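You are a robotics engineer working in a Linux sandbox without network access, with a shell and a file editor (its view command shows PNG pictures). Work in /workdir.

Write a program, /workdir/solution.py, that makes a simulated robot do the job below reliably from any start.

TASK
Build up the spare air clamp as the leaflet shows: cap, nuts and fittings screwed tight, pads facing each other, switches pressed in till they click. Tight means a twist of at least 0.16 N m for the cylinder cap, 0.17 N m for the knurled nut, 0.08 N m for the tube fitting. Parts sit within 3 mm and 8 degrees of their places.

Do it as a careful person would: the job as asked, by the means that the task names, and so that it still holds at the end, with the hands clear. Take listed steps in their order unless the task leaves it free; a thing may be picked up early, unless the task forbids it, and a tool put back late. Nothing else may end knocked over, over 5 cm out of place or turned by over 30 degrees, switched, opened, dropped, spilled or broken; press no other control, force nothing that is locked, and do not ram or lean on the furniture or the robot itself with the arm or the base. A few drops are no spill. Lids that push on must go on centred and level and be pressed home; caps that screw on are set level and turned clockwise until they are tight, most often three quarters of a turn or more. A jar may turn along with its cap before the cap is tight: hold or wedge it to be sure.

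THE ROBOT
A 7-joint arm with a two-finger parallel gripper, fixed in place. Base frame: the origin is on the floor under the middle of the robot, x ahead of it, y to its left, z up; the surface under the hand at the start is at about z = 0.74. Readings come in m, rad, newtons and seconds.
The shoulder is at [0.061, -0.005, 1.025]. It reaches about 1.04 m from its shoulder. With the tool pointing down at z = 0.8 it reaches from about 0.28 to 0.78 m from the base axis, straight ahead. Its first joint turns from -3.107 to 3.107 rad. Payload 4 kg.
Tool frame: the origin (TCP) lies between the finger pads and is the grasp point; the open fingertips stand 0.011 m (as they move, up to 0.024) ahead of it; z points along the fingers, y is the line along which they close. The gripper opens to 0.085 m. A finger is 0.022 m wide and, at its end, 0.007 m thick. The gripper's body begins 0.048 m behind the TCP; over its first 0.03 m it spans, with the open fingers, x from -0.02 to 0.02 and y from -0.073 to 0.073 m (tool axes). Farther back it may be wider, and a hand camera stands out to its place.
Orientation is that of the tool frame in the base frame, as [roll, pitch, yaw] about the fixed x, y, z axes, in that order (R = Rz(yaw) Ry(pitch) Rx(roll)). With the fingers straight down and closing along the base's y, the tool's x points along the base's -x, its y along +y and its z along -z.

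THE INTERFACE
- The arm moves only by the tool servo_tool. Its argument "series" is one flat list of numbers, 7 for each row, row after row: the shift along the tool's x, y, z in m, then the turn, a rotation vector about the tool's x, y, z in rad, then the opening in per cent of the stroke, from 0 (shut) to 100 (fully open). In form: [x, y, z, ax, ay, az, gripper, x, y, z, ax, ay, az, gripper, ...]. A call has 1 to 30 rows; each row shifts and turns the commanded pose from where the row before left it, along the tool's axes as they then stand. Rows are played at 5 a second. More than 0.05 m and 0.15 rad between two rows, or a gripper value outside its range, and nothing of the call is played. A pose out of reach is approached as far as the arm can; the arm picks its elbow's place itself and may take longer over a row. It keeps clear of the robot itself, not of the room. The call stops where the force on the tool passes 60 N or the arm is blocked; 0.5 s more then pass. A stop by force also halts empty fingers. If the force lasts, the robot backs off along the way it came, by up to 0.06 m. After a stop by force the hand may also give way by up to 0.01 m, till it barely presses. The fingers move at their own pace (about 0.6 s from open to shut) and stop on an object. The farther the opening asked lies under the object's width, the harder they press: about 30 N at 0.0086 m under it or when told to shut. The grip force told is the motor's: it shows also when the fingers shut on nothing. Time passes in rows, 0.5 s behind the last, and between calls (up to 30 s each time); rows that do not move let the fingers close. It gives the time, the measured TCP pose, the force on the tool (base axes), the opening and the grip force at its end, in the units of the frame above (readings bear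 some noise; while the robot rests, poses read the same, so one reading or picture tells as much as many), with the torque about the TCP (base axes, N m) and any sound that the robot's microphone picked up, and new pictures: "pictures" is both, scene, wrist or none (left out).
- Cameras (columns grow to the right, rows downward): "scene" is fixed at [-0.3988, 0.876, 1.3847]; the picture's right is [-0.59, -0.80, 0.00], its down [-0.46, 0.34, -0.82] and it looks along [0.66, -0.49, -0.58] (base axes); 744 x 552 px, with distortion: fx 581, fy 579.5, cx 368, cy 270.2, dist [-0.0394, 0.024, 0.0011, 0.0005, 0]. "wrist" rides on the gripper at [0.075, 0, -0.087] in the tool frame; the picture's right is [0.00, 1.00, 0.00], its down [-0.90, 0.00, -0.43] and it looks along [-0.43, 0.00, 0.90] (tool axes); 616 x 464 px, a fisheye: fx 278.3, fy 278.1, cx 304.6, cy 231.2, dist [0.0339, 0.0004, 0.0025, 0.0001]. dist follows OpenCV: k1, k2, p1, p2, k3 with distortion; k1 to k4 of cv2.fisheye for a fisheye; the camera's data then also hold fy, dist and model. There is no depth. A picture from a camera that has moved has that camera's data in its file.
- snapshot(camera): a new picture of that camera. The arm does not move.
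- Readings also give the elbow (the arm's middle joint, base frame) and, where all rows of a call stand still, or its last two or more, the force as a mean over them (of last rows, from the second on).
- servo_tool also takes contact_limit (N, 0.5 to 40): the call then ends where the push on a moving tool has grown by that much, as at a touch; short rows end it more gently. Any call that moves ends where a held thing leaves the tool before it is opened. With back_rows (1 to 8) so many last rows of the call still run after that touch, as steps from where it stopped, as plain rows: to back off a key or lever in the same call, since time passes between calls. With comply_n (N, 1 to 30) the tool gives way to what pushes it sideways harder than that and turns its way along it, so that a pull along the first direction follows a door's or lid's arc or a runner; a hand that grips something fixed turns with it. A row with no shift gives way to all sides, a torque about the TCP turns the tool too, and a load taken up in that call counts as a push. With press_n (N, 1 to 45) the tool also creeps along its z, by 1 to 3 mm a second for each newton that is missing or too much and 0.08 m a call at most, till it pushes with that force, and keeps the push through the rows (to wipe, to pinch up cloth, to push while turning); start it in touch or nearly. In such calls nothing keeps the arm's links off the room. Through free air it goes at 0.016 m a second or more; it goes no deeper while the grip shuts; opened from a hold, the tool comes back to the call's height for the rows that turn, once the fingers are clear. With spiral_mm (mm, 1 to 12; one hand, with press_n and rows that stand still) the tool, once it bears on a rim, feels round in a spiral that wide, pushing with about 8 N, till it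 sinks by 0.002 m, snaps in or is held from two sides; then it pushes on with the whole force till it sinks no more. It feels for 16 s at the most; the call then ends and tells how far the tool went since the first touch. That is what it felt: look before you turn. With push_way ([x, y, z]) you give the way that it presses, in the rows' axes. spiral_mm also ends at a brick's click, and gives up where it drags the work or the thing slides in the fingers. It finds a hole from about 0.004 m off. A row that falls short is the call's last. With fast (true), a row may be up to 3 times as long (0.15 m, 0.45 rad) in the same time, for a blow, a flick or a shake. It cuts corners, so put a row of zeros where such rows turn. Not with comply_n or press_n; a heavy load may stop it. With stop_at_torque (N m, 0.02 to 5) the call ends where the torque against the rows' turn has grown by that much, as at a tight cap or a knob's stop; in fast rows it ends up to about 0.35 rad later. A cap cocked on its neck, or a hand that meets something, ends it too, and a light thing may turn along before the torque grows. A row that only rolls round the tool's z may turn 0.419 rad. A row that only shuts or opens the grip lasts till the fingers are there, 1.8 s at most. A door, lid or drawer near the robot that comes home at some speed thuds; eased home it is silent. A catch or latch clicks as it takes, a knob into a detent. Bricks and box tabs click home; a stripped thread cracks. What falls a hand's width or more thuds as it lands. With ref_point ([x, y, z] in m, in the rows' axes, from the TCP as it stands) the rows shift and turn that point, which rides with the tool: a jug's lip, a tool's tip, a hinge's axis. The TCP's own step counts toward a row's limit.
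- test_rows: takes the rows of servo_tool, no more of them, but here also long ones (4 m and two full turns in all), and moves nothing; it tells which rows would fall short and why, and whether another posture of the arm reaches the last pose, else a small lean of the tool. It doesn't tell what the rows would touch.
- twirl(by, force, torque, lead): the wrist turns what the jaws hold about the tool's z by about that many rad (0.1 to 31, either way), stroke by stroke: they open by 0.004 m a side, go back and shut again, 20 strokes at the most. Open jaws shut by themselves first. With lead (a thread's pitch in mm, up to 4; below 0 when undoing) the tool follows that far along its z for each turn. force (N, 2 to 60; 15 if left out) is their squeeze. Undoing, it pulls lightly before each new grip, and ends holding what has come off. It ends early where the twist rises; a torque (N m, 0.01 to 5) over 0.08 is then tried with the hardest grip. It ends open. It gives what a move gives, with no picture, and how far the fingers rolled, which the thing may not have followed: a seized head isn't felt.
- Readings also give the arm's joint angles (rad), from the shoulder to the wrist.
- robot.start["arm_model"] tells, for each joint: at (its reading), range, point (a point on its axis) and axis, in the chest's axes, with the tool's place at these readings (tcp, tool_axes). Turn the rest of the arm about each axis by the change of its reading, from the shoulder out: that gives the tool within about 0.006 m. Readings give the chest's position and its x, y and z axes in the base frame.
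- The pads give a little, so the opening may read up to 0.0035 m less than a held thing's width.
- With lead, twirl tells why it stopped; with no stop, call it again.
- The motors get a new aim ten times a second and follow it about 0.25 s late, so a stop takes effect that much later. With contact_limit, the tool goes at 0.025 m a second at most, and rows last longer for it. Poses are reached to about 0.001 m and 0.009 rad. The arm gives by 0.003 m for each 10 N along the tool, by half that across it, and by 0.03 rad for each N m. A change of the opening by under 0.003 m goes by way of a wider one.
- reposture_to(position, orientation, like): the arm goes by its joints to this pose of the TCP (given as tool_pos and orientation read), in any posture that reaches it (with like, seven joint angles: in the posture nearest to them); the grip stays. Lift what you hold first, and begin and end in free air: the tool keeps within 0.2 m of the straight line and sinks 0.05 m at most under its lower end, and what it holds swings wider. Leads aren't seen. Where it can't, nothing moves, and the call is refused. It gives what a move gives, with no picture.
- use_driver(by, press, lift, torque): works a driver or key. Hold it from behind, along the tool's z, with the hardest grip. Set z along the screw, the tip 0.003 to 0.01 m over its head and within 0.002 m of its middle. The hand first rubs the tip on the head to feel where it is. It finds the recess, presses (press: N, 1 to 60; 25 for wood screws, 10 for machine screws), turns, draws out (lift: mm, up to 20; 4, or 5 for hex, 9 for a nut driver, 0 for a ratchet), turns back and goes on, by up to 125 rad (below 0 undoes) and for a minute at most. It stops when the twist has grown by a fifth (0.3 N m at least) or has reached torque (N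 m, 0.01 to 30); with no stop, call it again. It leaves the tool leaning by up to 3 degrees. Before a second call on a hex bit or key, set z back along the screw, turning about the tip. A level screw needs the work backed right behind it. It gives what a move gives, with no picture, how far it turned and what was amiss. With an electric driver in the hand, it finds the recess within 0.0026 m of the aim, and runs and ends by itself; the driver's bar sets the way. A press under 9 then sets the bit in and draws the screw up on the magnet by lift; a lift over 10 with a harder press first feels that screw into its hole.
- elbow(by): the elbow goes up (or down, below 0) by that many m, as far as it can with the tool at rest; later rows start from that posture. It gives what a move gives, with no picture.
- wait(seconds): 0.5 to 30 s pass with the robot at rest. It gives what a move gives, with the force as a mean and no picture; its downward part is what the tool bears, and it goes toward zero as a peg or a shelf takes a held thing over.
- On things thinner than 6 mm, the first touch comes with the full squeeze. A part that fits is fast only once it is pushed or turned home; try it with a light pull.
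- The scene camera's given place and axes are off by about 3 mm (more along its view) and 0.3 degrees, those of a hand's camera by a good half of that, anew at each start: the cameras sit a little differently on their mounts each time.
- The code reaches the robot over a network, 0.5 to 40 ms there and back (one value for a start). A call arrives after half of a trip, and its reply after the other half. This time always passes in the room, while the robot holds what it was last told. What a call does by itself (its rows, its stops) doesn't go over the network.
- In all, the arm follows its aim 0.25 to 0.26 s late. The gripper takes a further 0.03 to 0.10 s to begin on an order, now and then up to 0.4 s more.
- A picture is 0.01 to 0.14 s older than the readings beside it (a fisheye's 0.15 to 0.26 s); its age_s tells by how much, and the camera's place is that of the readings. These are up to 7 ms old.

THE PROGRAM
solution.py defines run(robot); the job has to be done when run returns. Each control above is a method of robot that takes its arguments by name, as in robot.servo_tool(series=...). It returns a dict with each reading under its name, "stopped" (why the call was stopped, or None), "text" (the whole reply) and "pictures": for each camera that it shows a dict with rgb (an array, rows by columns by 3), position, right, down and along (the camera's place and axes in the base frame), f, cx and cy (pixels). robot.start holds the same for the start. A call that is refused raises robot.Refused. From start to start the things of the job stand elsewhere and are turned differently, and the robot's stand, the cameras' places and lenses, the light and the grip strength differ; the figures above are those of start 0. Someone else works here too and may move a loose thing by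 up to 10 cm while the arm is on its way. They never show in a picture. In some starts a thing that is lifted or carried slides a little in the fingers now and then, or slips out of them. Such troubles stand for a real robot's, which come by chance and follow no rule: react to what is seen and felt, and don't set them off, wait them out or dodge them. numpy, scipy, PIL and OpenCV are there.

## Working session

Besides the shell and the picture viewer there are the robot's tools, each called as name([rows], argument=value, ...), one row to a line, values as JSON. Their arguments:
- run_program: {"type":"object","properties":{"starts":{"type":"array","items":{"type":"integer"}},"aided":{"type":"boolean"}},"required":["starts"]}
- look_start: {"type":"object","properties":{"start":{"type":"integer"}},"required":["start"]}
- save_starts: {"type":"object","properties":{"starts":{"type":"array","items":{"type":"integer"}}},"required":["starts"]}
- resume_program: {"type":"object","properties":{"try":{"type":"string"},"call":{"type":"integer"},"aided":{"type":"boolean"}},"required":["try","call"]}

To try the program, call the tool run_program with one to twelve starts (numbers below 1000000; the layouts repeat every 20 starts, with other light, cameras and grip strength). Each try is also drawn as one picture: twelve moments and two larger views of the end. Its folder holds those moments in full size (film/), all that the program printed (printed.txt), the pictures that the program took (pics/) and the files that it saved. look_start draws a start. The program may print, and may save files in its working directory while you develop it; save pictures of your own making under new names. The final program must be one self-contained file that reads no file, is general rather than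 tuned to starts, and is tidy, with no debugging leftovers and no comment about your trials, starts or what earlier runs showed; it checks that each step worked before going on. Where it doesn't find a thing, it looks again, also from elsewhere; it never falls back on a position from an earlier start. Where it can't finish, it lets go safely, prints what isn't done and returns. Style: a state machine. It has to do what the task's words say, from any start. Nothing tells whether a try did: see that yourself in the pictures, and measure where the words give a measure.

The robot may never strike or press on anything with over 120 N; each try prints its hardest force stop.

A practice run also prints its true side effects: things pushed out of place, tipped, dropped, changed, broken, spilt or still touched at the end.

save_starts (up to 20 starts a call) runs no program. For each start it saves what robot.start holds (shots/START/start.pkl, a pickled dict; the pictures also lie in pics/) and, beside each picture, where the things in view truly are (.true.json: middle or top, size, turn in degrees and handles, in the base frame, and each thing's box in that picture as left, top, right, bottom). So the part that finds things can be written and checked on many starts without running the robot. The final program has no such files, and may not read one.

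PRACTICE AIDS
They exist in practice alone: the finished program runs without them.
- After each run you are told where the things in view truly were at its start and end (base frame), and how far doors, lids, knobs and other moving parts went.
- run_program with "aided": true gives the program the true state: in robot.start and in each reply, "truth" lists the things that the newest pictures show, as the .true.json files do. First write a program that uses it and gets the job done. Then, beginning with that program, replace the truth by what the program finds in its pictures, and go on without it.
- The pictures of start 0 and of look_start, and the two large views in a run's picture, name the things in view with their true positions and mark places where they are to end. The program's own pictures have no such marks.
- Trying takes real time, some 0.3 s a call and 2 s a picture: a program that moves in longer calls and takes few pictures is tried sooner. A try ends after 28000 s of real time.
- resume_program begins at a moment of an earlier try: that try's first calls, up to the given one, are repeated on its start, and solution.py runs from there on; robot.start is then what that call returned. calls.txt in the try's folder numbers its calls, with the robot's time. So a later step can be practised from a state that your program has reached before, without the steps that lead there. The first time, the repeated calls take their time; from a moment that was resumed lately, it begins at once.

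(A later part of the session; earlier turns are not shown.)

run_program(starts=[99,100,101,102,103,104,105,108,109,110,111,112])

```text
start 99: the program ran to its end; ended at 962 s after 463 calls; force stops 0; side effects: none; picture: runs/040_start99/film.png
truly, at the start (base frame, m): brass piston middle [0.499, 0.544, 0.765], turned -160.0 degrees; piston spring middle [0.413, 0.204, 0.747], turned -83.0 degrees; clamp jaw middle [0.552, 0.461, 0.767], turned -115.0 degrees; grip pad middle [0.468, 0.084, 0.759], turned -92.0 degrees; clamp jaw middle [0.402, 0.361, 0.767], turned 172.0 degrees; grip pad middle [0.378, 0.004, 0.759], turned -155.0 degrees; cylinder cap middle [0.518, 0.137, 0.747], turned 82.0 degrees; knurled nut middle [0.523, 0.011, 0.747], turned -166.0 degrees; tube fitting middle [0.627, 0.085, 0.755], turned 80.0 degrees; reed switch middle [0.37, 0.197, 0.759], turned -90.0 degrees; knurled nut middle [0.607, 0.151, 0.747], turned -50.0 degrees; tube fitting middle [0.313, 0.28, 0.755], turned -99.0 degrees; reed switch middle [0.37, 0.157, 0.759], turned -90.0 degrees
truly, at the end (base frame, m): brass piston middle [0.53, 0.287, 0.791], turned -173.0 degrees; clamp jaw middle [0.53, 0.225, 0.815], turned -90.0 degrees; grip pad middle [0.531, 0.322, 0.829], turned 90.0 degrees; clamp jaw middle [0.53, 0.349, 0.815], turned 90.0 degrees; grip pad middle [0.53, 0.253, 0.829], turned -90.0 degrees; cylinder cap middle [0.53, 0.287, 0.795], turned 53.0 degrees; knurled nut middle [0.53, 0.365, 0.803], turned -107.0 degrees; tube fitting middle [0.468, 0.319, 0.778], turned 66.0 degrees; reed switch middle [0.569, 0.268, 0.783], turned -89.0 degrees; knurled nut middle [0.53, 0.209, 0.803], turned 6.0 degrees; tube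 fitting middle [0.468, 0.255, 0.778], turned -128.0 degrees; reed switch middle [0.569, 0.306, 0.783], turned -90.0 degrees; leaflet middle [0.776, 0.274, 0.873], turned -88.0 degrees; red plug middle [0.518, -0.101, 0.746], turned -90.0 degrees
The air clamp is built up.

start 100: the program ran to its end; ended at 1120 s after 533 calls; force stops 0; side effects: none; picture: runs/040_start100/film.png
truly, at the start (base frame, m): brass piston middle [0.108, 0.402, 0.765], turned 49.0 degrees; piston spring middle [0.125, 0.657, 0.747], turned -126.0 degrees; clamp jaw middle [0.062, 0.737, 0.767], turned -23.0 degrees; grip pad middle [0.199, 0.758, 0.759], turned -67.0 degrees; clamp jaw middle [0.132, 0.79, 0.767], turned 158.0 degrees; grip pad middle [0.325, 0.649, 0.759], turned 155.0 degrees; cylinder cap middle [0.269, 0.688, 0.747], turned 157.0 degrees; knurled nut middle [0.366, 0.559, 0.747], turned -101.0 degrees; tube fitting middle [0.379, 0.469, 0.755], turned -9.0 degrees; reed switch middle [0.193, 0.401, 0.759], turned -45.0 degrees; knurled nut middle [0.395, 0.284, 0.747], turned 42.0 degrees; tube fitting middle [0.071, 0.533, 0.755], turned -111.0 degrees; reed switch middle [0.221, 0.373, 0.759], turned -45.0 degrees; red lead middle [0.448, 0.203, 0.743]; red plug middle [0.508, 0.295, 0.746], turned -45.0 degrees; red plug middle [0.54, 0.264, 0.746], turned -45.0 degrees
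truly, at the end (base frame, m): brass piston middle [0.243, 0.577, 0.791], turned 34.0 degrees; clamp jaw middle [0.199, 0.622, 0.815], turned 134.0 degrees; grip pad middle [0.267, 0.554, 0.829], turned -44.0 degrees; clamp jaw middle [0.286, 0.534, 0.815], turned -44.0 degrees; grip pad middle [0.218, 0.603, 0.829], turned 134.0 degrees; cylinder cap middle [0.243, 0.578, 0.795], turned -161.0 degrees; knurled nut middle [0.298, 0.523, 0.803], turned 149.0 degrees; tube fitting middle [0.221, 0.511, 0.778], turned -24.0 degrees; reed switch middle [0.257, 0.619, 0.783], turned -44.0 degrees; knurled nut middle [0.187, 0.633, 0.803], turned 105.0 degrees; tube fitting middle [0.176, 0.556, 0.778], turned -148.0 degrees; reed switch middle [0.284, 0.592, 0.783], turned -44.0 degrees; leaflet middle [0.428, 0.745, 0.873], turned -45.0 degrees; red plug middle [0.508, 0.295, 0.746], turned -45.0 degrees
align: the jaw has left the fingers
The air clamp is built up.

start 101: the program ran to its end; ended at 968 s after 460 calls; force stops 0; side effects: none; picture: runs/040_start101/film.png
truly, at the start (base frame, m): brass piston middle [0.408, 0.317, 0.765], turned 167.0 degrees; piston spring middle [0.257, 0.55, 0.747], turned 90.0 degrees; clamp jaw middle [0.156, 0.628, 0.767], turned -158.0 degrees; grip pad middle [0.571, 0.401, 0.759], turned -148.0 degrees; clamp jaw middle [0.21, 0.811, 0.767], turned -79.0 degrees; grip pad middle [0.53, 0.493, 0.759], turned 107.0 degrees; cylinder cap middle [0.144, 0.73, 0.747], turned -52.0 degrees; knurled nut middle [0.267, 0.709, 0.747], turned 107.0 degrees; tube fitting middle [0.414, 0.424, 0.755], turned 36.0 degrees; reed switch middle [0.334, 0.401, 0.759], turned -45.0 degrees; knurled nut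 middle [0.258, 0.656, 0.747], turned 136.0 degrees; tube fitting middle [0.466, 0.468, 0.755], turned -6.0 degrees; reed switch middle [0.363, 0.373, 0.759], turned -45.0 degrees; red lead middle [0.59, 0.203, 0.743]; grey lead middle [0.656, 0.137, 0.743]; red plug middle [0.65, 0.295, 0.746], turned -45.0 degrees
truly, at the end (base frame, m): brass piston middle [0.384, 0.577, 0.791], turned -177.0 degrees; clamp jaw middle [0.34, 0.622, 0.815], turned 136.0 degrees; grip pad middle [0.408, 0.554, 0.829], turned -45.0 degrees; clamp jaw middle [0.428, 0.534, 0.815], turned -45.0 degrees; grip pad middle [0.36, 0.603, 0.829], turned 136.0 degrees; cylinder cap middle [0.384, 0.578, 0.795], turned -80.0 degrees; knurled nut middle [0.439, 0.523, 0.803], turned -41.0 degrees; tube fitting middle [0.317, 0.556, 0.778], turned -6.0 degrees; reed switch middle [0.425, 0.592, 0.783], turned -46.0 degrees; knurled nut middle [0.329, 0.633, 0.803], turned -55.0 degrees; tube fitting middle [0.363, 0.511, 0.778], turned 71.0 degrees; reed switch middle [0.398, 0.619, 0.783], turned -45.0 degrees; leaflet middle [0.538, 0.767, 0.873], turned -43.0 degrees; red plug middle [0.65, 0.295, 0.746], turned -45.0 degrees
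The air clamp is built up.

start 102: the program ran to its end; ended at 1064 s after 535 calls; force stops 0; side effects: none; picture: runs/040_start102/film.png
truly, at the start (base frame, m): brass piston middle [0.305, 0.281, 0.765], turned -37.0 degrees; piston spring middle [0.525, 0.55, 0.747], turned 33.0 degrees; clamp jaw middle [0.57, 0.455, 0.767], turned -102.0 degrees; grip pad middle [0.368, 0.321, 0.759], turned -42.0 degrees; clamp jaw middle [0.415, 0.459, 0.767], turned 173.0 degrees; grip pad middle [0.719, 0.081, 0.759], turned 144.0 degrees; cylinder cap middle [0.331, 0.504, 0.747], turned -74.0 degrees; knurled nut middle [0.343, 0.052, 0.747], turned 7.0 degrees; tube fitting middle [0.441, 0.164, 0.755], turned 114.0 degrees; reed switch middle [0.37, 0.197, 0.759], turned -90.0 degrees; knurled nut middle [0.448, 0.081, 0.747], turned 162.0 degrees; tube fitting middle [0.476, 0.003, 0.755], turned -118.0 degrees; reed switch middle [0.37, 0.157, 0.759], turned -90.0 degrees; red plug middle [0.518, -0.101, 0.746], turned -90.0 degrees; red lead middle [0.411, -0.123, 0.743]; red plug middle [0.518, -0.145, 0.746], turned -90.0 degrees
truly, at the end (base frame, m): brass piston middle [0.53, 0.287, 0.791], turned -50.0 degrees; clamp jaw middle [0.53, 0.225, 0.815], turned -90.0 degrees; grip pad middle [0.53, 0.321, 0.829], turned 89.0 degrees; clamp jaw middle [0.53, 0.349, 0.815], turned 89.0 degrees; grip pad middle [0.53, 0.252, 0.829], turned -91.0 degrees; cylinder cap middle [0.53, 0.287, 0.795], turned -103.0 degrees; knurled nut middle [0.53, 0.209, 0.803], turned -125.0 degrees; tube fitting middle [0.468, 0.255, 0.778], turned 97.0 degrees; reed switch middle [0.569, 0.306, 0.783], turned -90.0 degrees; knurled nut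 middle [0.53, 0.365, 0.803], turned -153.0 degrees; tube fitting middle [0.468, 0.319, 0.778], turned -118.0 degrees; reed switch middle [0.569, 0.268, 0.783], turned -91.0 degrees; leaflet middle [0.786, 0.355, 0.873], turned -91.0 degrees; red plug middle [0.518, -0.101, 0.746], turned -90.0 degrees
pick: the fingers missed the tube fitting
The air clamp is built up.

start 103: the program ran to its end; ended at 1134 s after 553 calls; force stops 0; side effects: none; picture: runs/040_start103/film.png
truly, at the start (base frame, m): brass piston middle [0.496, 0.513, 0.765], turned -119.0 degrees; piston spring middle [0.423, 0.165, 0.747], turned 13.0 degrees; clamp jaw middle [0.64, 0.276, 0.767], turned -106.0 degrees; grip pad middle [0.617, 0.474, 0.759], turned -41.0 degrees; clamp jaw middle [0.605, 0.561, 0.767], turned -122.0 degrees; grip pad middle [0.348, 0.069, 0.759], turned -118.0 degrees; cylinder cap middle [0.39, 0.553, 0.747], turned 8.0 degrees; knurled nut middle [0.479, 0.132, 0.747], turned 85.0 degrees; tube fitting middle [0.353, 0.384, 0.755], turned -141.0 degrees; reed switch middle [0.37, 0.247, 0.759], turned -90.0 degrees; knurled nut middle [0.531, 0.089, 0.747], turned 42.0 degrees; tube fitting middle [0.43, 0.397, 0.755], turned -41.0 degrees; reed switch middle [0.37, 0.207, 0.759], turned -90.0 degrees; red lead middle [0.411, -0.073, 0.743]; red plug middle [0.518, -0.051, 0.746], turned -90.0 degrees; red plug middle [0.518, -0.095, 0.746], turned -90.0 degrees
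truly, at the end (base frame, m): brass piston middle [0.53, 0.337, 0.791], turned -129.0 degrees; clamp jaw middle [0.53, 0.399, 0.815], turned 90.0 degrees; grip pad middle [0.53, 0.303, 0.829], turned -90.0 degrees; clamp jaw middle [0.53, 0.276, 0.815], turned -90.0 degrees; grip pad middle [0.529, 0.371, 0.829], turned 90.0 degrees; cylinder cap middle [0.53, 0.337, 0.795], turned -9.0 degrees; knurled nut middle [0.53, 0.415, 0.803], turned 137.0 degrees; tube fitting middle [0.468, 0.369, 0.778], turned 159.0 degrees; reed switch middle [0.569, 0.318, 0.783], turned -89.0 degrees; knurled nut middle [0.53, 0.259, 0.803], turned 91.0 degrees; tube fitting middle [0.468, 0.305, 0.778], turned -41.0 degrees; reed switch middle [0.569, 0.356, 0.783], turned -89.0 degrees; leaflet middle [0.789, 0.361, 0.873], turned -92.0 degrees; red plug middle [0.518, -0.051, 0.746], turned -90.0 degrees
pick: the cylinder cap has left the fingers
The air clamp is built up.

start 104: the program ran to its end; ended at 982 s after 494 calls; force stops 0; side effects: none; picture: runs/040_start104/film.png
truly, at the start (base frame, m): brass piston middle [0.315, 0.363, 0.765], turned 175.0 degrees; piston spring middle [0.624, 0.331, 0.747], turned -3.0 degrees; clamp jaw middle [0.348, 0.505, 0.767], turned 24.0 degrees; grip pad middle [0.367, 0.342, 0.759], turned -45.0 degrees; clamp jaw middle [0.456, 0.572, 0.767], turned 31.0 degrees; grip pad middle [0.452, 0.161, 0.759], turned -105.0 degrees; cylinder cap middle [0.346, 0.624, 0.747], turned -161.0 degrees; knurled nut middle [0.636, 0.411, 0.747], turned 55.0 degrees; tube fitting middle [0.508, 0.235, 0.755], turned -165.0 degrees; reed switch middle [0.441, 0.224, 0.759], turned -45.0 degrees; knurled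 nut middle [0.704, 0.282, 0.747], turned -177.0 degrees; tube fitting middle [0.617, 0.099, 0.755], turned -151.0 degrees; reed switch middle [0.469, 0.196, 0.759], turned -45.0 degrees; contact bridge middle [0.069, 0.646, 0.755], turned -45.0 degrees; contact bridge middle [0.097, 0.674, 0.755], turned -45.0 degrees; contact bridge middle [0.125, 0.702, 0.755], turned -45.0 degrees
truly, at the end (base frame, m): brass piston middle [0.49, 0.401, 0.791], turned 159.0 degrees; clamp jaw middle [0.534, 0.357, 0.815], turned -44.0 degrees; grip pad middle [0.466, 0.425, 0.829], turned 135.0 degrees; clamp jaw middle [0.447, 0.445, 0.815], turned 134.0 degrees; grip pad middle [0.514, 0.377, 0.829], turned -44.0 degrees; cylinder cap middle [0.49, 0.401, 0.795], turned -179.0 degrees; knurled nut middle [0.435, 0.456, 0.803], turned -62.0 degrees; tube fitting middle [0.469, 0.334, 0.778], turned -168.0 degrees; reed switch middle [0.504, 0.442, 0.783], turned -44.0 degrees; knurled nut middle [0.545, 0.346, 0.803], turned 80.0 degrees; tube fitting middle [0.424, 0.38, 0.778], turned -120.0 degrees; reed switch middle [0.531, 0.415, 0.783], turned -44.0 degrees; leaflet middle [0.651, 0.62, 0.873], turned -45.0 degrees; red plug middle [0.756, 0.118, 0.746], turned -45.0 degrees
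pick: the knurled nut has left the fingers
The air clamp is built up.

start 105: the program ran to its end; ended at 970 s after 459 calls; force stops 0; side effects: none; picture: runs/040_start105/film.png
truly, at the start (base frame, m): brass piston middle [0.123, 0.556, 0.765], turned -44.0 degrees; piston spring middle [0.06, 0.571, 0.747], turned -154.0 degrees; clamp jaw middle [0.147, 0.731, 0.767], turned 135.0 degrees; grip pad middle [0.47, 0.464, 0.759], turned -156.0 degrees; clamp jaw middle [0.305, 0.739, 0.767], turned 84.0 degrees; grip pad middle [0.449, 0.43, 0.759], turned 44.0 degrees; cylinder cap middle [0.027, 0.697, 0.747], turned 92.0 degrees; knurled nut middle [0.363, 0.421, 0.747], turned 86.0 degrees; tube fitting middle [0.089, 0.638, 0.755], turned -116.0 degrees; reed switch middle [0.228, 0.436, 0.759], turned -45.0 degrees; knurled nut middle [0.38, 0.68, 0.747], turned -167.0 degrees; tube fitting middle [0.428, 0.381, 0.755], turned -102.0 degrees; reed switch middle [0.257, 0.408, 0.759], turned -45.0 degrees
truly, at the end (base frame, m): brass piston middle [0.278, 0.613, 0.791], turned -65.0 degrees; clamp jaw middle [0.234, 0.657, 0.815], turned 136.0 degrees; grip pad middle [0.301, 0.588, 0.829], turned -44.0 degrees; clamp jaw middle [0.321, 0.569, 0.815], turned -43.0 degrees; grip pad middle [0.254, 0.638, 0.829], turned 136.0 degrees; cylinder cap middle [0.278, 0.613, 0.795], turned 72.0 degrees; knurled nut middle [0.223, 0.668, 0.803], turned 136.0 degrees; tube fitting middle [0.257, 0.547, 0.778], turned -164.0 degrees; reed switch middle [0.319, 0.627, 0.783], turned -46.0 degrees; knurled nut middle [0.333, 0.558, 0.803], turned -167.0 degrees; tube fitting middle [0.211, 0.592, 0.778], turned -101.0 degrees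; reed switch middle [0.292, 0.654, 0.783], turned -46.0 degrees; leaflet middle [0.461, 0.796, 0.873], turned -45.0 degrees; red plug middle [0.544, 0.33, 0.746], turned -45.0 degrees
The air clamp is built up.

start 108: the program ran to its end; ended at 960 s after 464 calls; force stops 0; side effects: none; picture: runs/040_start108/film.png
truly, at the start (base frame, m): brass piston middle [0.611, 0.458, 0.765], turned -55.0 degrees; piston spring middle [0.222, 0.353, 0.747], turned -52.0 degrees; clamp jaw middle [0.407, 0.508, 0.767], turned 1.0 degrees; grip pad middle [0.671, 0.048, 0.759], turned 53.0 degrees; clamp jaw middle [0.324, 0.445, 0.767], turned -16.0 degrees; grip pad middle [0.64, 0.374, 0.759], turned -130.0 degrees; cylinder cap middle [0.492, 0.673, 0.747], turned -123.0 degrees; knurled nut middle [0.404, 0.299, 0.747], turned -176.0 degrees; tube fitting middle [0.701, 0.271, 0.755], turned -8.0 degrees; reed switch middle [0.511, 0.153, 0.759], turned -45.0 degrees; knurled nut middle [0.528, 0.074, 0.747], turned 28.0 degrees; tube fitting middle [0.75, 0.321, 0.755], turned 140.0 degrees; reed switch middle [0.54, 0.125, 0.759], turned -45.0 degrees
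truly, at the end (base frame, m): brass piston middle [0.561, 0.33, 0.791], turned -66.0 degrees; clamp jaw middle [0.517, 0.374, 0.815], turned 135.0 degrees; grip pad middle [0.536, 0.355, 0.829], turned 135.0 degrees; clamp jaw middle [0.604, 0.286, 0.815], turned -45.0 degrees; grip pad middle [0.585, 0.306, 0.829], turned -45.0 degrees; cylinder cap middle [0.561, 0.33, 0.795], turned -131.0 degrees; knurled nut middle [0.506, 0.385, 0.803], turned 62.0 degrees; tube fitting middle [0.494, 0.309, 0.778], turned 22.0 degrees; reed switch middle [0.575, 0.371, 0.783], turned -45.0 degrees; knurled nut middle [0.616, 0.275, 0.803], turned -87.0 degrees; tube fitting middle [0.54, 0.264, 0.778], turned 153.0 degrees; reed switch middle [0.602, 0.344, 0.783], turned -45.0 degrees; leaflet middle [0.748, 0.519, 0.873], turned -45.0 degrees; red plug middle [0.827, 0.047, 0.746], turned -45.0 degrees
The air clamp is built up.

start 109: the program ran to its end; ended at 957 s after 455 calls; force stops 0; side effects: none; picture: runs/040_start109/film.png
truly, at the start (base frame, m): brass piston middle [0.212, 0.451, 0.765], turned 92.0 degrees; piston spring middle [0.137, 0.742, 0.747], turned 92.0 degrees; clamp jaw middle [0.089, 0.622, 0.767], turned 140.0 degrees; grip pad middle [0.202, 0.562, 0.759], turned 55.0 degrees; clamp jaw middle [0.164, 0.682, 0.767], turned -174.0 degrees; grip pad middle [0.38, 0.367, 0.759], turned 94.0 degrees; cylinder cap middle [0.482, 0.514, 0.747], turned 56.0 degrees; knurled nut middle [0.184, 0.498, 0.747], turned -141.0 degrees; tube fitting middle [0.428, 0.45, 0.755], turned -39.0 degrees; reed switch middle [0.299, 0.436, 0.759], turned -45.0 degrees; knurled nut middle [0.561, 0.435, 0.747], turned -177.0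 degrees; tube fitting middle [0.368, 0.742, 0.755], turned -67.0 degrees; reed switch middle [0.327, 0.408, 0.759], turned -45.0 degrees
truly, at the end (base frame, m): brass piston middle [0.349, 0.614, 0.791], turned 82.0 degrees; clamp jaw middle [0.305, 0.657, 0.815], turned 135.0 degrees; grip pad middle [0.325, 0.638, 0.829], turned 135.0 degrees; clamp jaw middle [0.392, 0.569, 0.815], turned -45.0 degrees; grip pad middle [0.373, 0.589, 0.829], turned -45.0 degrees; cylinder cap middle [0.349, 0.613, 0.795], turned 107.0 degrees; knurled nut middle [0.404, 0.558, 0.803], turned 105.0 degrees; tube fitting middle [0.282, 0.592, 0.778], turned -36.0 degrees; reed switch middle [0.39, 0.627, 0.783], turned -46.0 degrees; knurled nut middle [0.293, 0.668, 0.803], turned -124.0 degrees; tube fitting middle [0.327, 0.547, 0.778], turned -101.0 degrees; reed switch middle [0.363, 0.654, 0.783], turned -44.0 degrees; leaflet middle [0.532, 0.796, 0.873], turned -45.0 degrees; red plug middle [0.614, 0.33, 0.746], turned -45.0 degrees
The air clamp is built up.

start 110: the program ran to its end; ended at 1236 s after 615 calls; force stops 0; side effects: none; picture: runs/040_start110/film.png
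truly, at the start (base frame, m): brass piston middle [0.356, 0.464, 0.765], turned 116.0 degrees; piston spring middle [0.361, 0.342, 0.747], turned -96.0 degrees; clamp jaw middle [0.419, 0.39, 0.767], turned -12.0 degrees; grip pad middle [0.421, -0.054, 0.759], turned 135.0 degrees; clamp jaw middle [0.649, 0.506, 0.767], turned -58.0 degrees; grip pad middle [0.668, -0.061, 0.759], turned 50.0 degrees; cylinder cap middle [0.539, 0.395, 0.747], turned 164.0 degrees; knurled nut middle [0.619, 0.171, 0.747], turned 97.0 degrees; tube fitting middle [0.413, 0.295, 0.755], turned -59.0 degrees; reed switch middle [0.37, 0.147, 0.759], turned -90.0 degrees; knurled nut middle [0.488, 0.021, 0.747], turned 16.0 degrees; tube fitting middle [0.65, 0.215, 0.755], turned -19.0 degrees; reed switch middle [0.37, 0.107, 0.759], turned -90.0 degrees; red plug middle [0.518, -0.151, 0.746], turned -90.0 degrees; red lead middle [0.411, -0.173, 0.743]; red plug middle [0.518, -0.195, 0.746], turned -90.0 degrees
truly, at the end (base frame, m): brass piston middle [0.53, 0.237, 0.791], turned 82.0 degrees; clamp jaw middle [0.529, 0.299, 0.815], turned 90.0 degrees; grip pad middle [0.53, 0.203, 0.829], turned -90.0 degrees; clamp jaw middle [0.529, 0.175, 0.815], turned -90.0 degrees; grip pad middle [0.529, 0.272, 0.829], turned 90.0 degrees; cylinder cap middle [0.53, 0.237, 0.795], turned 164.0 degrees; knurled nut middle [0.53, 0.159, 0.803], turned -40.0 degrees; tube fitting middle [0.468, 0.205, 0.778], turned -89.0 degrees; reed switch middle [0.569, 0.218, 0.783], turned -89.0 degrees; knurled nut middle [0.53, 0.315, 0.803], turned 81.0 degrees; tube fitting middle [0.468, 0.269, 0.778], turned -33.0 degrees; reed switch middle [0.569, 0.256, 0.783], turned -90.0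 degrees; leaflet middle [0.789, 0.192, 0.873], turned -91.0 degrees; red plug middle [0.518, -0.151, 0.746], turned -90.0 degrees
pick: the fingers missed the cylinder cap
insert: the jaw does not slide in
The air clamp is built up.

start 111: the program ran to its end; ended at 1038 s after 502 calls; force stops 0; side effects: none; picture: runs/040_start111/film.png
truly, at the start (base frame, m): brass piston middle [0.063, 0.419, 0.765], turned 136.0 degrees; piston spring middle [0.35, 0.357, 0.747], turned 178.0 degrees; clamp jaw middle [0.364, 0.534, 0.767], turned -137.0 degrees; grip pad middle [0.336, 0.18, 0.759], turned 33.0 degrees; clamp jaw middle [0.083, 0.665, 0.767], turned -169.0 degrees; grip pad middle [0.468, 0.406, 0.759], turned 132.0 degrees; cylinder cap middle [0.186, 0.715, 0.747], turned -146.0 degrees; knurled nut middle [0.425, 0.288, 0.747], turned 73.0 degrees; tube fitting middle [0.269, 0.618, 0.755], turned 170.0 degrees; reed switch middle [0.228, 0.295, 0.759], turned -45.0 degrees; knurled nut middle [0.304, 0.297, 0.747], turned -23.0 degrees; tube fitting middle [0.19, 0.57, 0.755], turned 25.0 degrees; reed switch middle [0.257, 0.267, 0.759], turned -45.0 degrees; red plug middle [0.544, 0.189, 0.746], turned -45.0 degrees; red lead middle [0.484, 0.097, 0.743]; red plug middle [0.575, 0.158, 0.746], turned -45.0 degrees
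truly, at the end (base frame, m): brass piston middle [0.278, 0.472, 0.791], turned 112.0 degrees; clamp jaw middle [0.322, 0.428, 0.815], turned -45.0 degrees; grip pad middle [0.253, 0.496, 0.829], turned 135.0 degrees; clamp jaw middle [0.234, 0.516, 0.815], turned 135.0 degrees; grip pad middle [0.302, 0.447, 0.829], turned -45.0 degrees; cylinder cap middle [0.278, 0.472, 0.795], turned 167.0 degrees; knurled nut middle [0.223, 0.527, 0.803], turned 133.0 degrees; tube fitting middle [0.211, 0.45, 0.778], turned 142.0 degrees; reed switch middle [0.319, 0.486, 0.783], turned -46.0 degrees; knurled nut middle [0.333, 0.416, 0.803], turned -158.0 degrees; tube fitting middle [0.257, 0.405, 0.778], turned -68.0 degrees; reed switch middle [0.292, 0.513, 0.783], turned -46.0 degrees; leaflet middle [0.49, 0.616, 0.873], turned -43.0 degrees; red plug middle [0.544, 0.189, 0.746], turned -45.0 degrees
pick: the fingers missed the jaw
The air clamp is built up.

start 112: the program ran to its end; ended at 1006 s after 486 calls; force stops 0; side effects: none; picture: runs/040_start112/film.png
truly, at the start (base frame, m): brass piston middle [0.129, 0.779, 0.765], turned 36.0 degrees; piston spring middle [0.407, 0.396, 0.747], turned -162.0 degrees; clamp jaw middle [0.046, 0.7, 0.767], turned 125.0 degrees; grip pad middle [0.025, 0.554, 0.759], turned -3.0 degrees; clamp jaw middle [0.118, 0.668, 0.767], turned -152.0 degrees; grip pad middle [0.228, 0.714, 0.759], turned -76.0 degrees; cylinder cap middle [0.288, 0.652, 0.747], turned 137.0 degrees; knurled nut middle [0.365, 0.449, 0.747], turned 57.0 degrees; tube fitting middle [0.418, 0.336, 0.755], turned 44.0 degrees; reed switch middle [0.193, 0.401, 0.759], turned -45.0 degrees; knurled nut middle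 [0.376, 0.303, 0.747], turned 136.0 degrees; tube fitting middle [0.066, 0.616, 0.755], turned 117.0 degrees; reed switch middle [0.221, 0.373, 0.759], turned -45.0 degrees; red lead middle [0.449, 0.203, 0.743]; red plug middle [0.508, 0.295, 0.746], turned -45.0 degrees; red plug middle [0.54, 0.264, 0.746], turned -45.0 degrees
truly, at the end (base frame, m): brass piston middle [0.243, 0.578, 0.791], turned -26.0 degrees; clamp jaw middle [0.199, 0.622, 0.815], turned 135.0 degrees; grip pad middle [0.219, 0.603, 0.829], turned 136.0 degrees; clamp jaw middle [0.287, 0.534, 0.815], turned -48.0 degrees; grip pad middle [0.269, 0.554, 0.829], turned -47.0 degrees; cylinder cap middle [0.243, 0.578, 0.795], turned 165.0 degrees; knurled nut middle [0.298, 0.523, 0.803], turned -75.0 degrees; tube fitting middle [0.221, 0.511, 0.778], turned 41.0 degrees; reed switch middle [0.284, 0.592, 0.783], turned -46.0 degrees; knurled nut middle [0.187, 0.633, 0.803], turned -165.0 degrees; tube fitting middle [0.176, 0.556, 0.778], turned 73.0 degrees; reed switch middle [0.257, 0.619, 0.783], turned -44.0 degrees; leaflet middle [0.429, 0.724, 0.873], turned -49.0 degrees; red plug middle [0.508, 0.295, 0.746], turned -45.0 degrees
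The air clamp is built up.
```

```bash
cd /workdir; md5sum solution.py keep/final_b.py; ls runs/040_start100; head -c 600 runs/040_start100/calls.txt; echo; for d in runs/040_*; do echo "$(basename $d): thud $(grep -ci thud $d/calls.txt) crack $(grep -ci crack $d/calls.txt) pop $(grep -ci 'pop' $d/calls.txt) snap $(grep -ci 'snap\b\|click' $d/calls.txt) torque $(grep -ci 'torque grew' $d/calls.txt) | $(tr '\n' ';' < $d/printed.txt)"; done
```

```text
9fb03bf78f2c803f0aea7dfaade8d2d2  solution.py
9fb03bf78f2c803f0aea7dfaade8d2d2  keep/final_b.py
calls.txt
film
film.png
pics
printed.txt
solution.py
1 6.1 s servo_tool
2 7.1 s wait
3 7.2 s snapshot
4 10.0 s servo_tool
5 11.0 s wait
6 11.0 s snapshot
7 13.6 s servo_tool
8 14.6 s wait
9 14.7 s snapshot
10 18.6 s servo_tool
11 19.7 s wait
12 19.7 s snapshot
13 25.5 s servo_tool
14 26.5 s wait
15 26.5 s snapshot
16 30.1 s servo_tool
17 31.1 s wait
18 31.2 s snapshot
19 39.3 s servo_tool
20 40.4 s wait
21 40.4 s snapshot
22 42.1 s servo_tool
23 44.4 s servo_tool
24 45.8 s servo_tool
25 47.1 s servo_tool
26 48.2 s servo_tool
27 49.4 s servo_tool
28 51.3 s servo_tool
29 53.9 s servo_tool
30 54.9 s wait
31 55.0 s snapshot
32 55.8 s servo_tool
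33 5
040_start100: thud 0 crack 0 pop 0 snap 0 torque 0 | align: the jaw has left the fingers;The air clamp is built up.;
040_start101: thud 0 crack 0 pop 0 snap 0 torque 0 | The air clamp is built up.;
040_start102: thud 0 crack 0 pop 0 snap 0 torque 0 | pick: the fingers missed the tube fitting;The air clamp is built up.;
040_start103: thud 0 crack 0 pop 0 snap 0 torque 0 | pick: the cylinder cap has left the fingers;The air clamp is built up.;
040_start104: thud 0 crack 0 pop 0 snap 0 torque 0 | pick: the knurled nut has left the fingers;The air clamp is built up.;
040_start105: thud 0 crack 0 pop 0 snap 0 torque 0 | The air clamp is built up.;
040_start108: thud 0 crack 0 pop 0 snap 0 torque 0 | The air clamp is built up.;
040_start109: thud 0 crack 0 pop 0 snap 0 torque 0 | The air clamp is built up.;
040_start110: thud 0 crack 0 pop 0 snap 0 torque 0 | pick: the fingers missed the cylinder cap;insert: the jaw does not slide in;The air clamp is built up.;
040_start111: thud 0 crack 0 pop 0 snap 0 torque 0 | pick: the fingers missed the jaw;The air clamp is built up.;
040_start112: thud 0 crack 0 pop 0 snap 0 torque 0 | The air clamp is built up.;
040_start99: thud 0 crack 0 pop 0 snap 0 torque 0 | The air clamp is built up.;
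```

View /workdir/runs/040_start112/film.png

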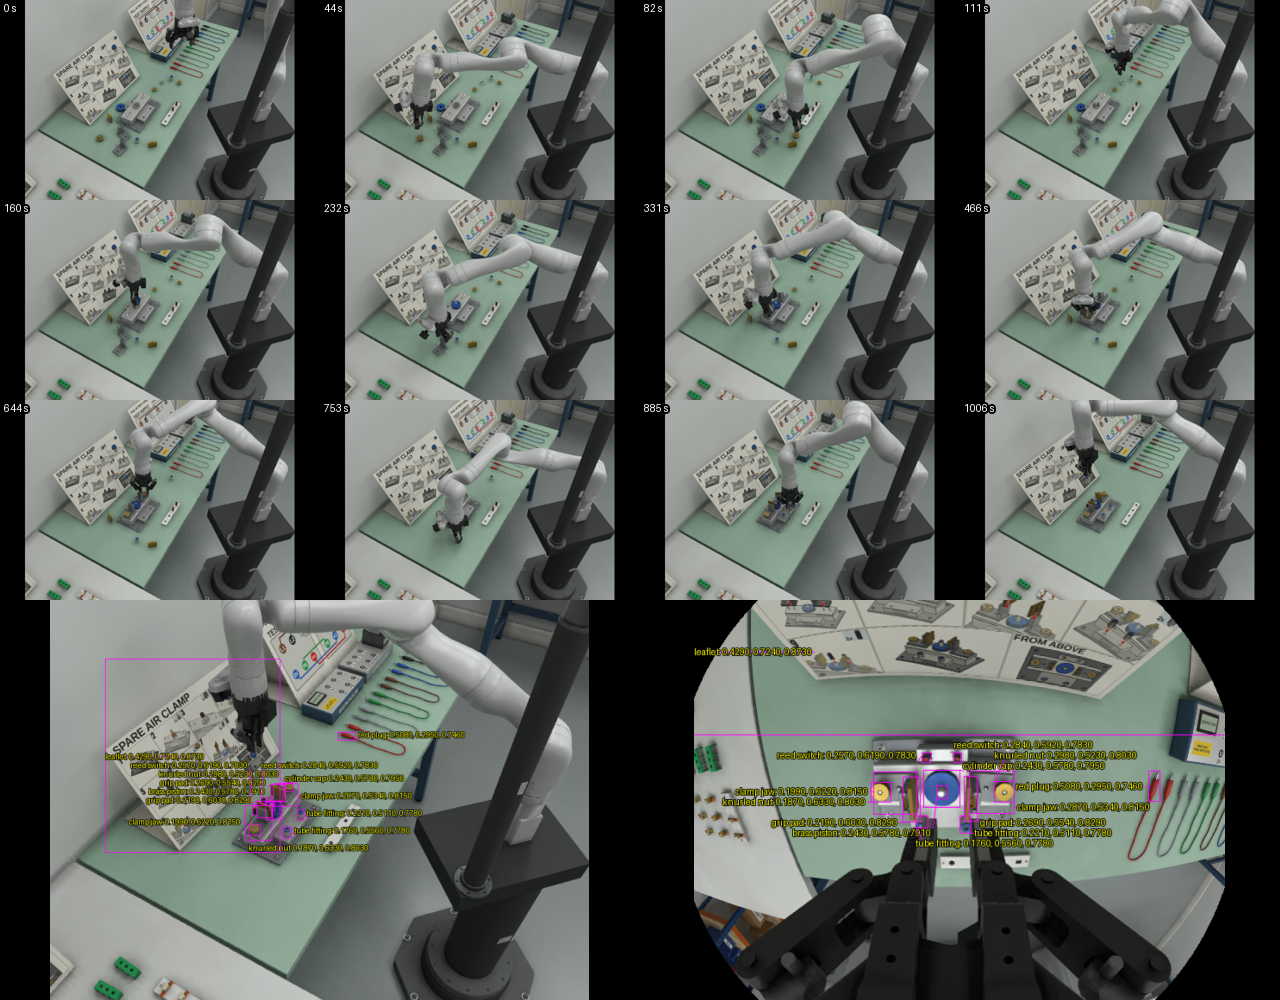

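View /workdir/runs/040_start100/film.png

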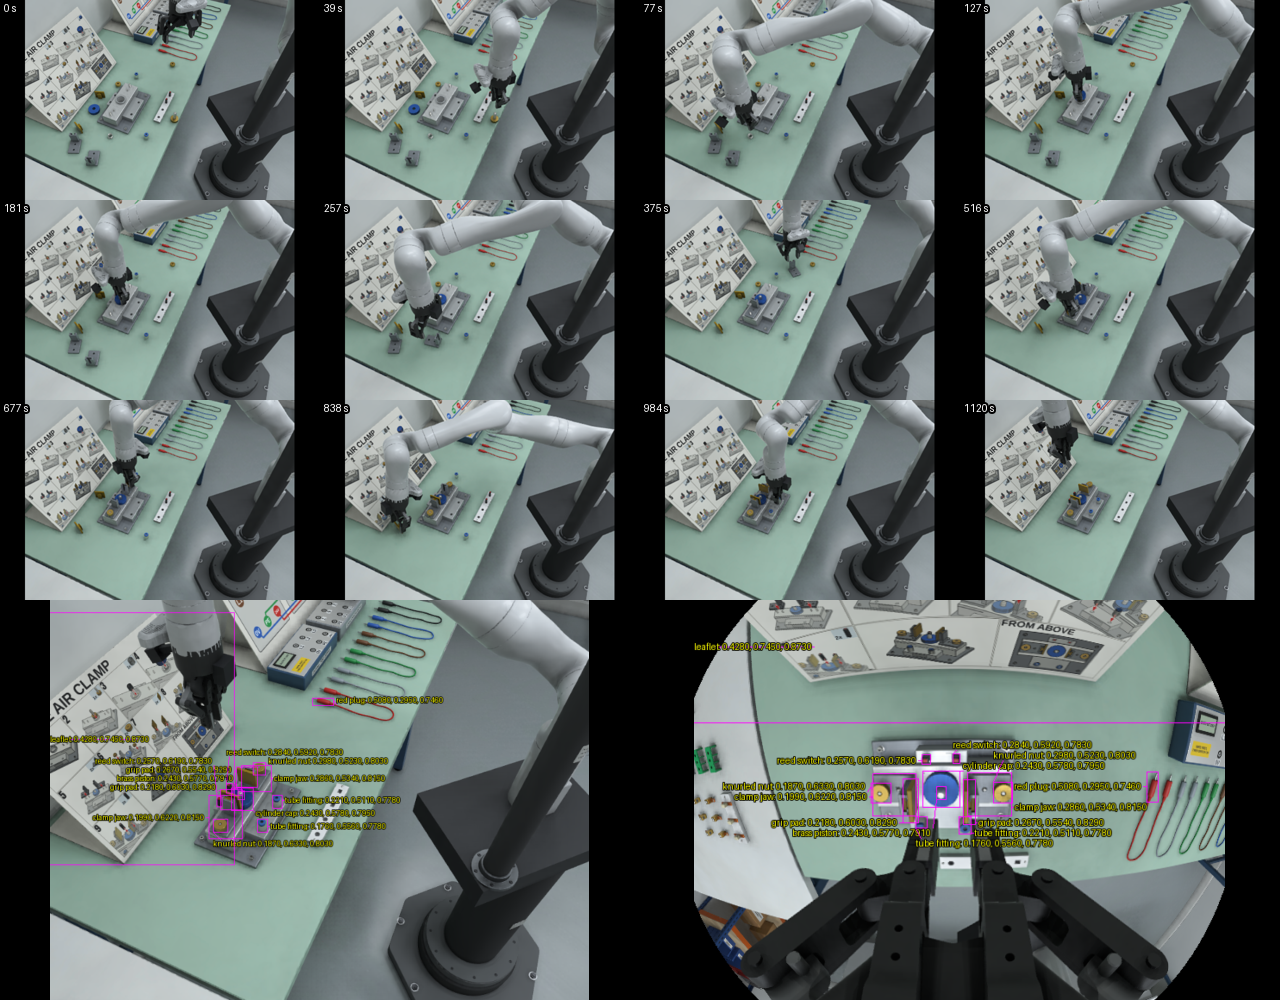

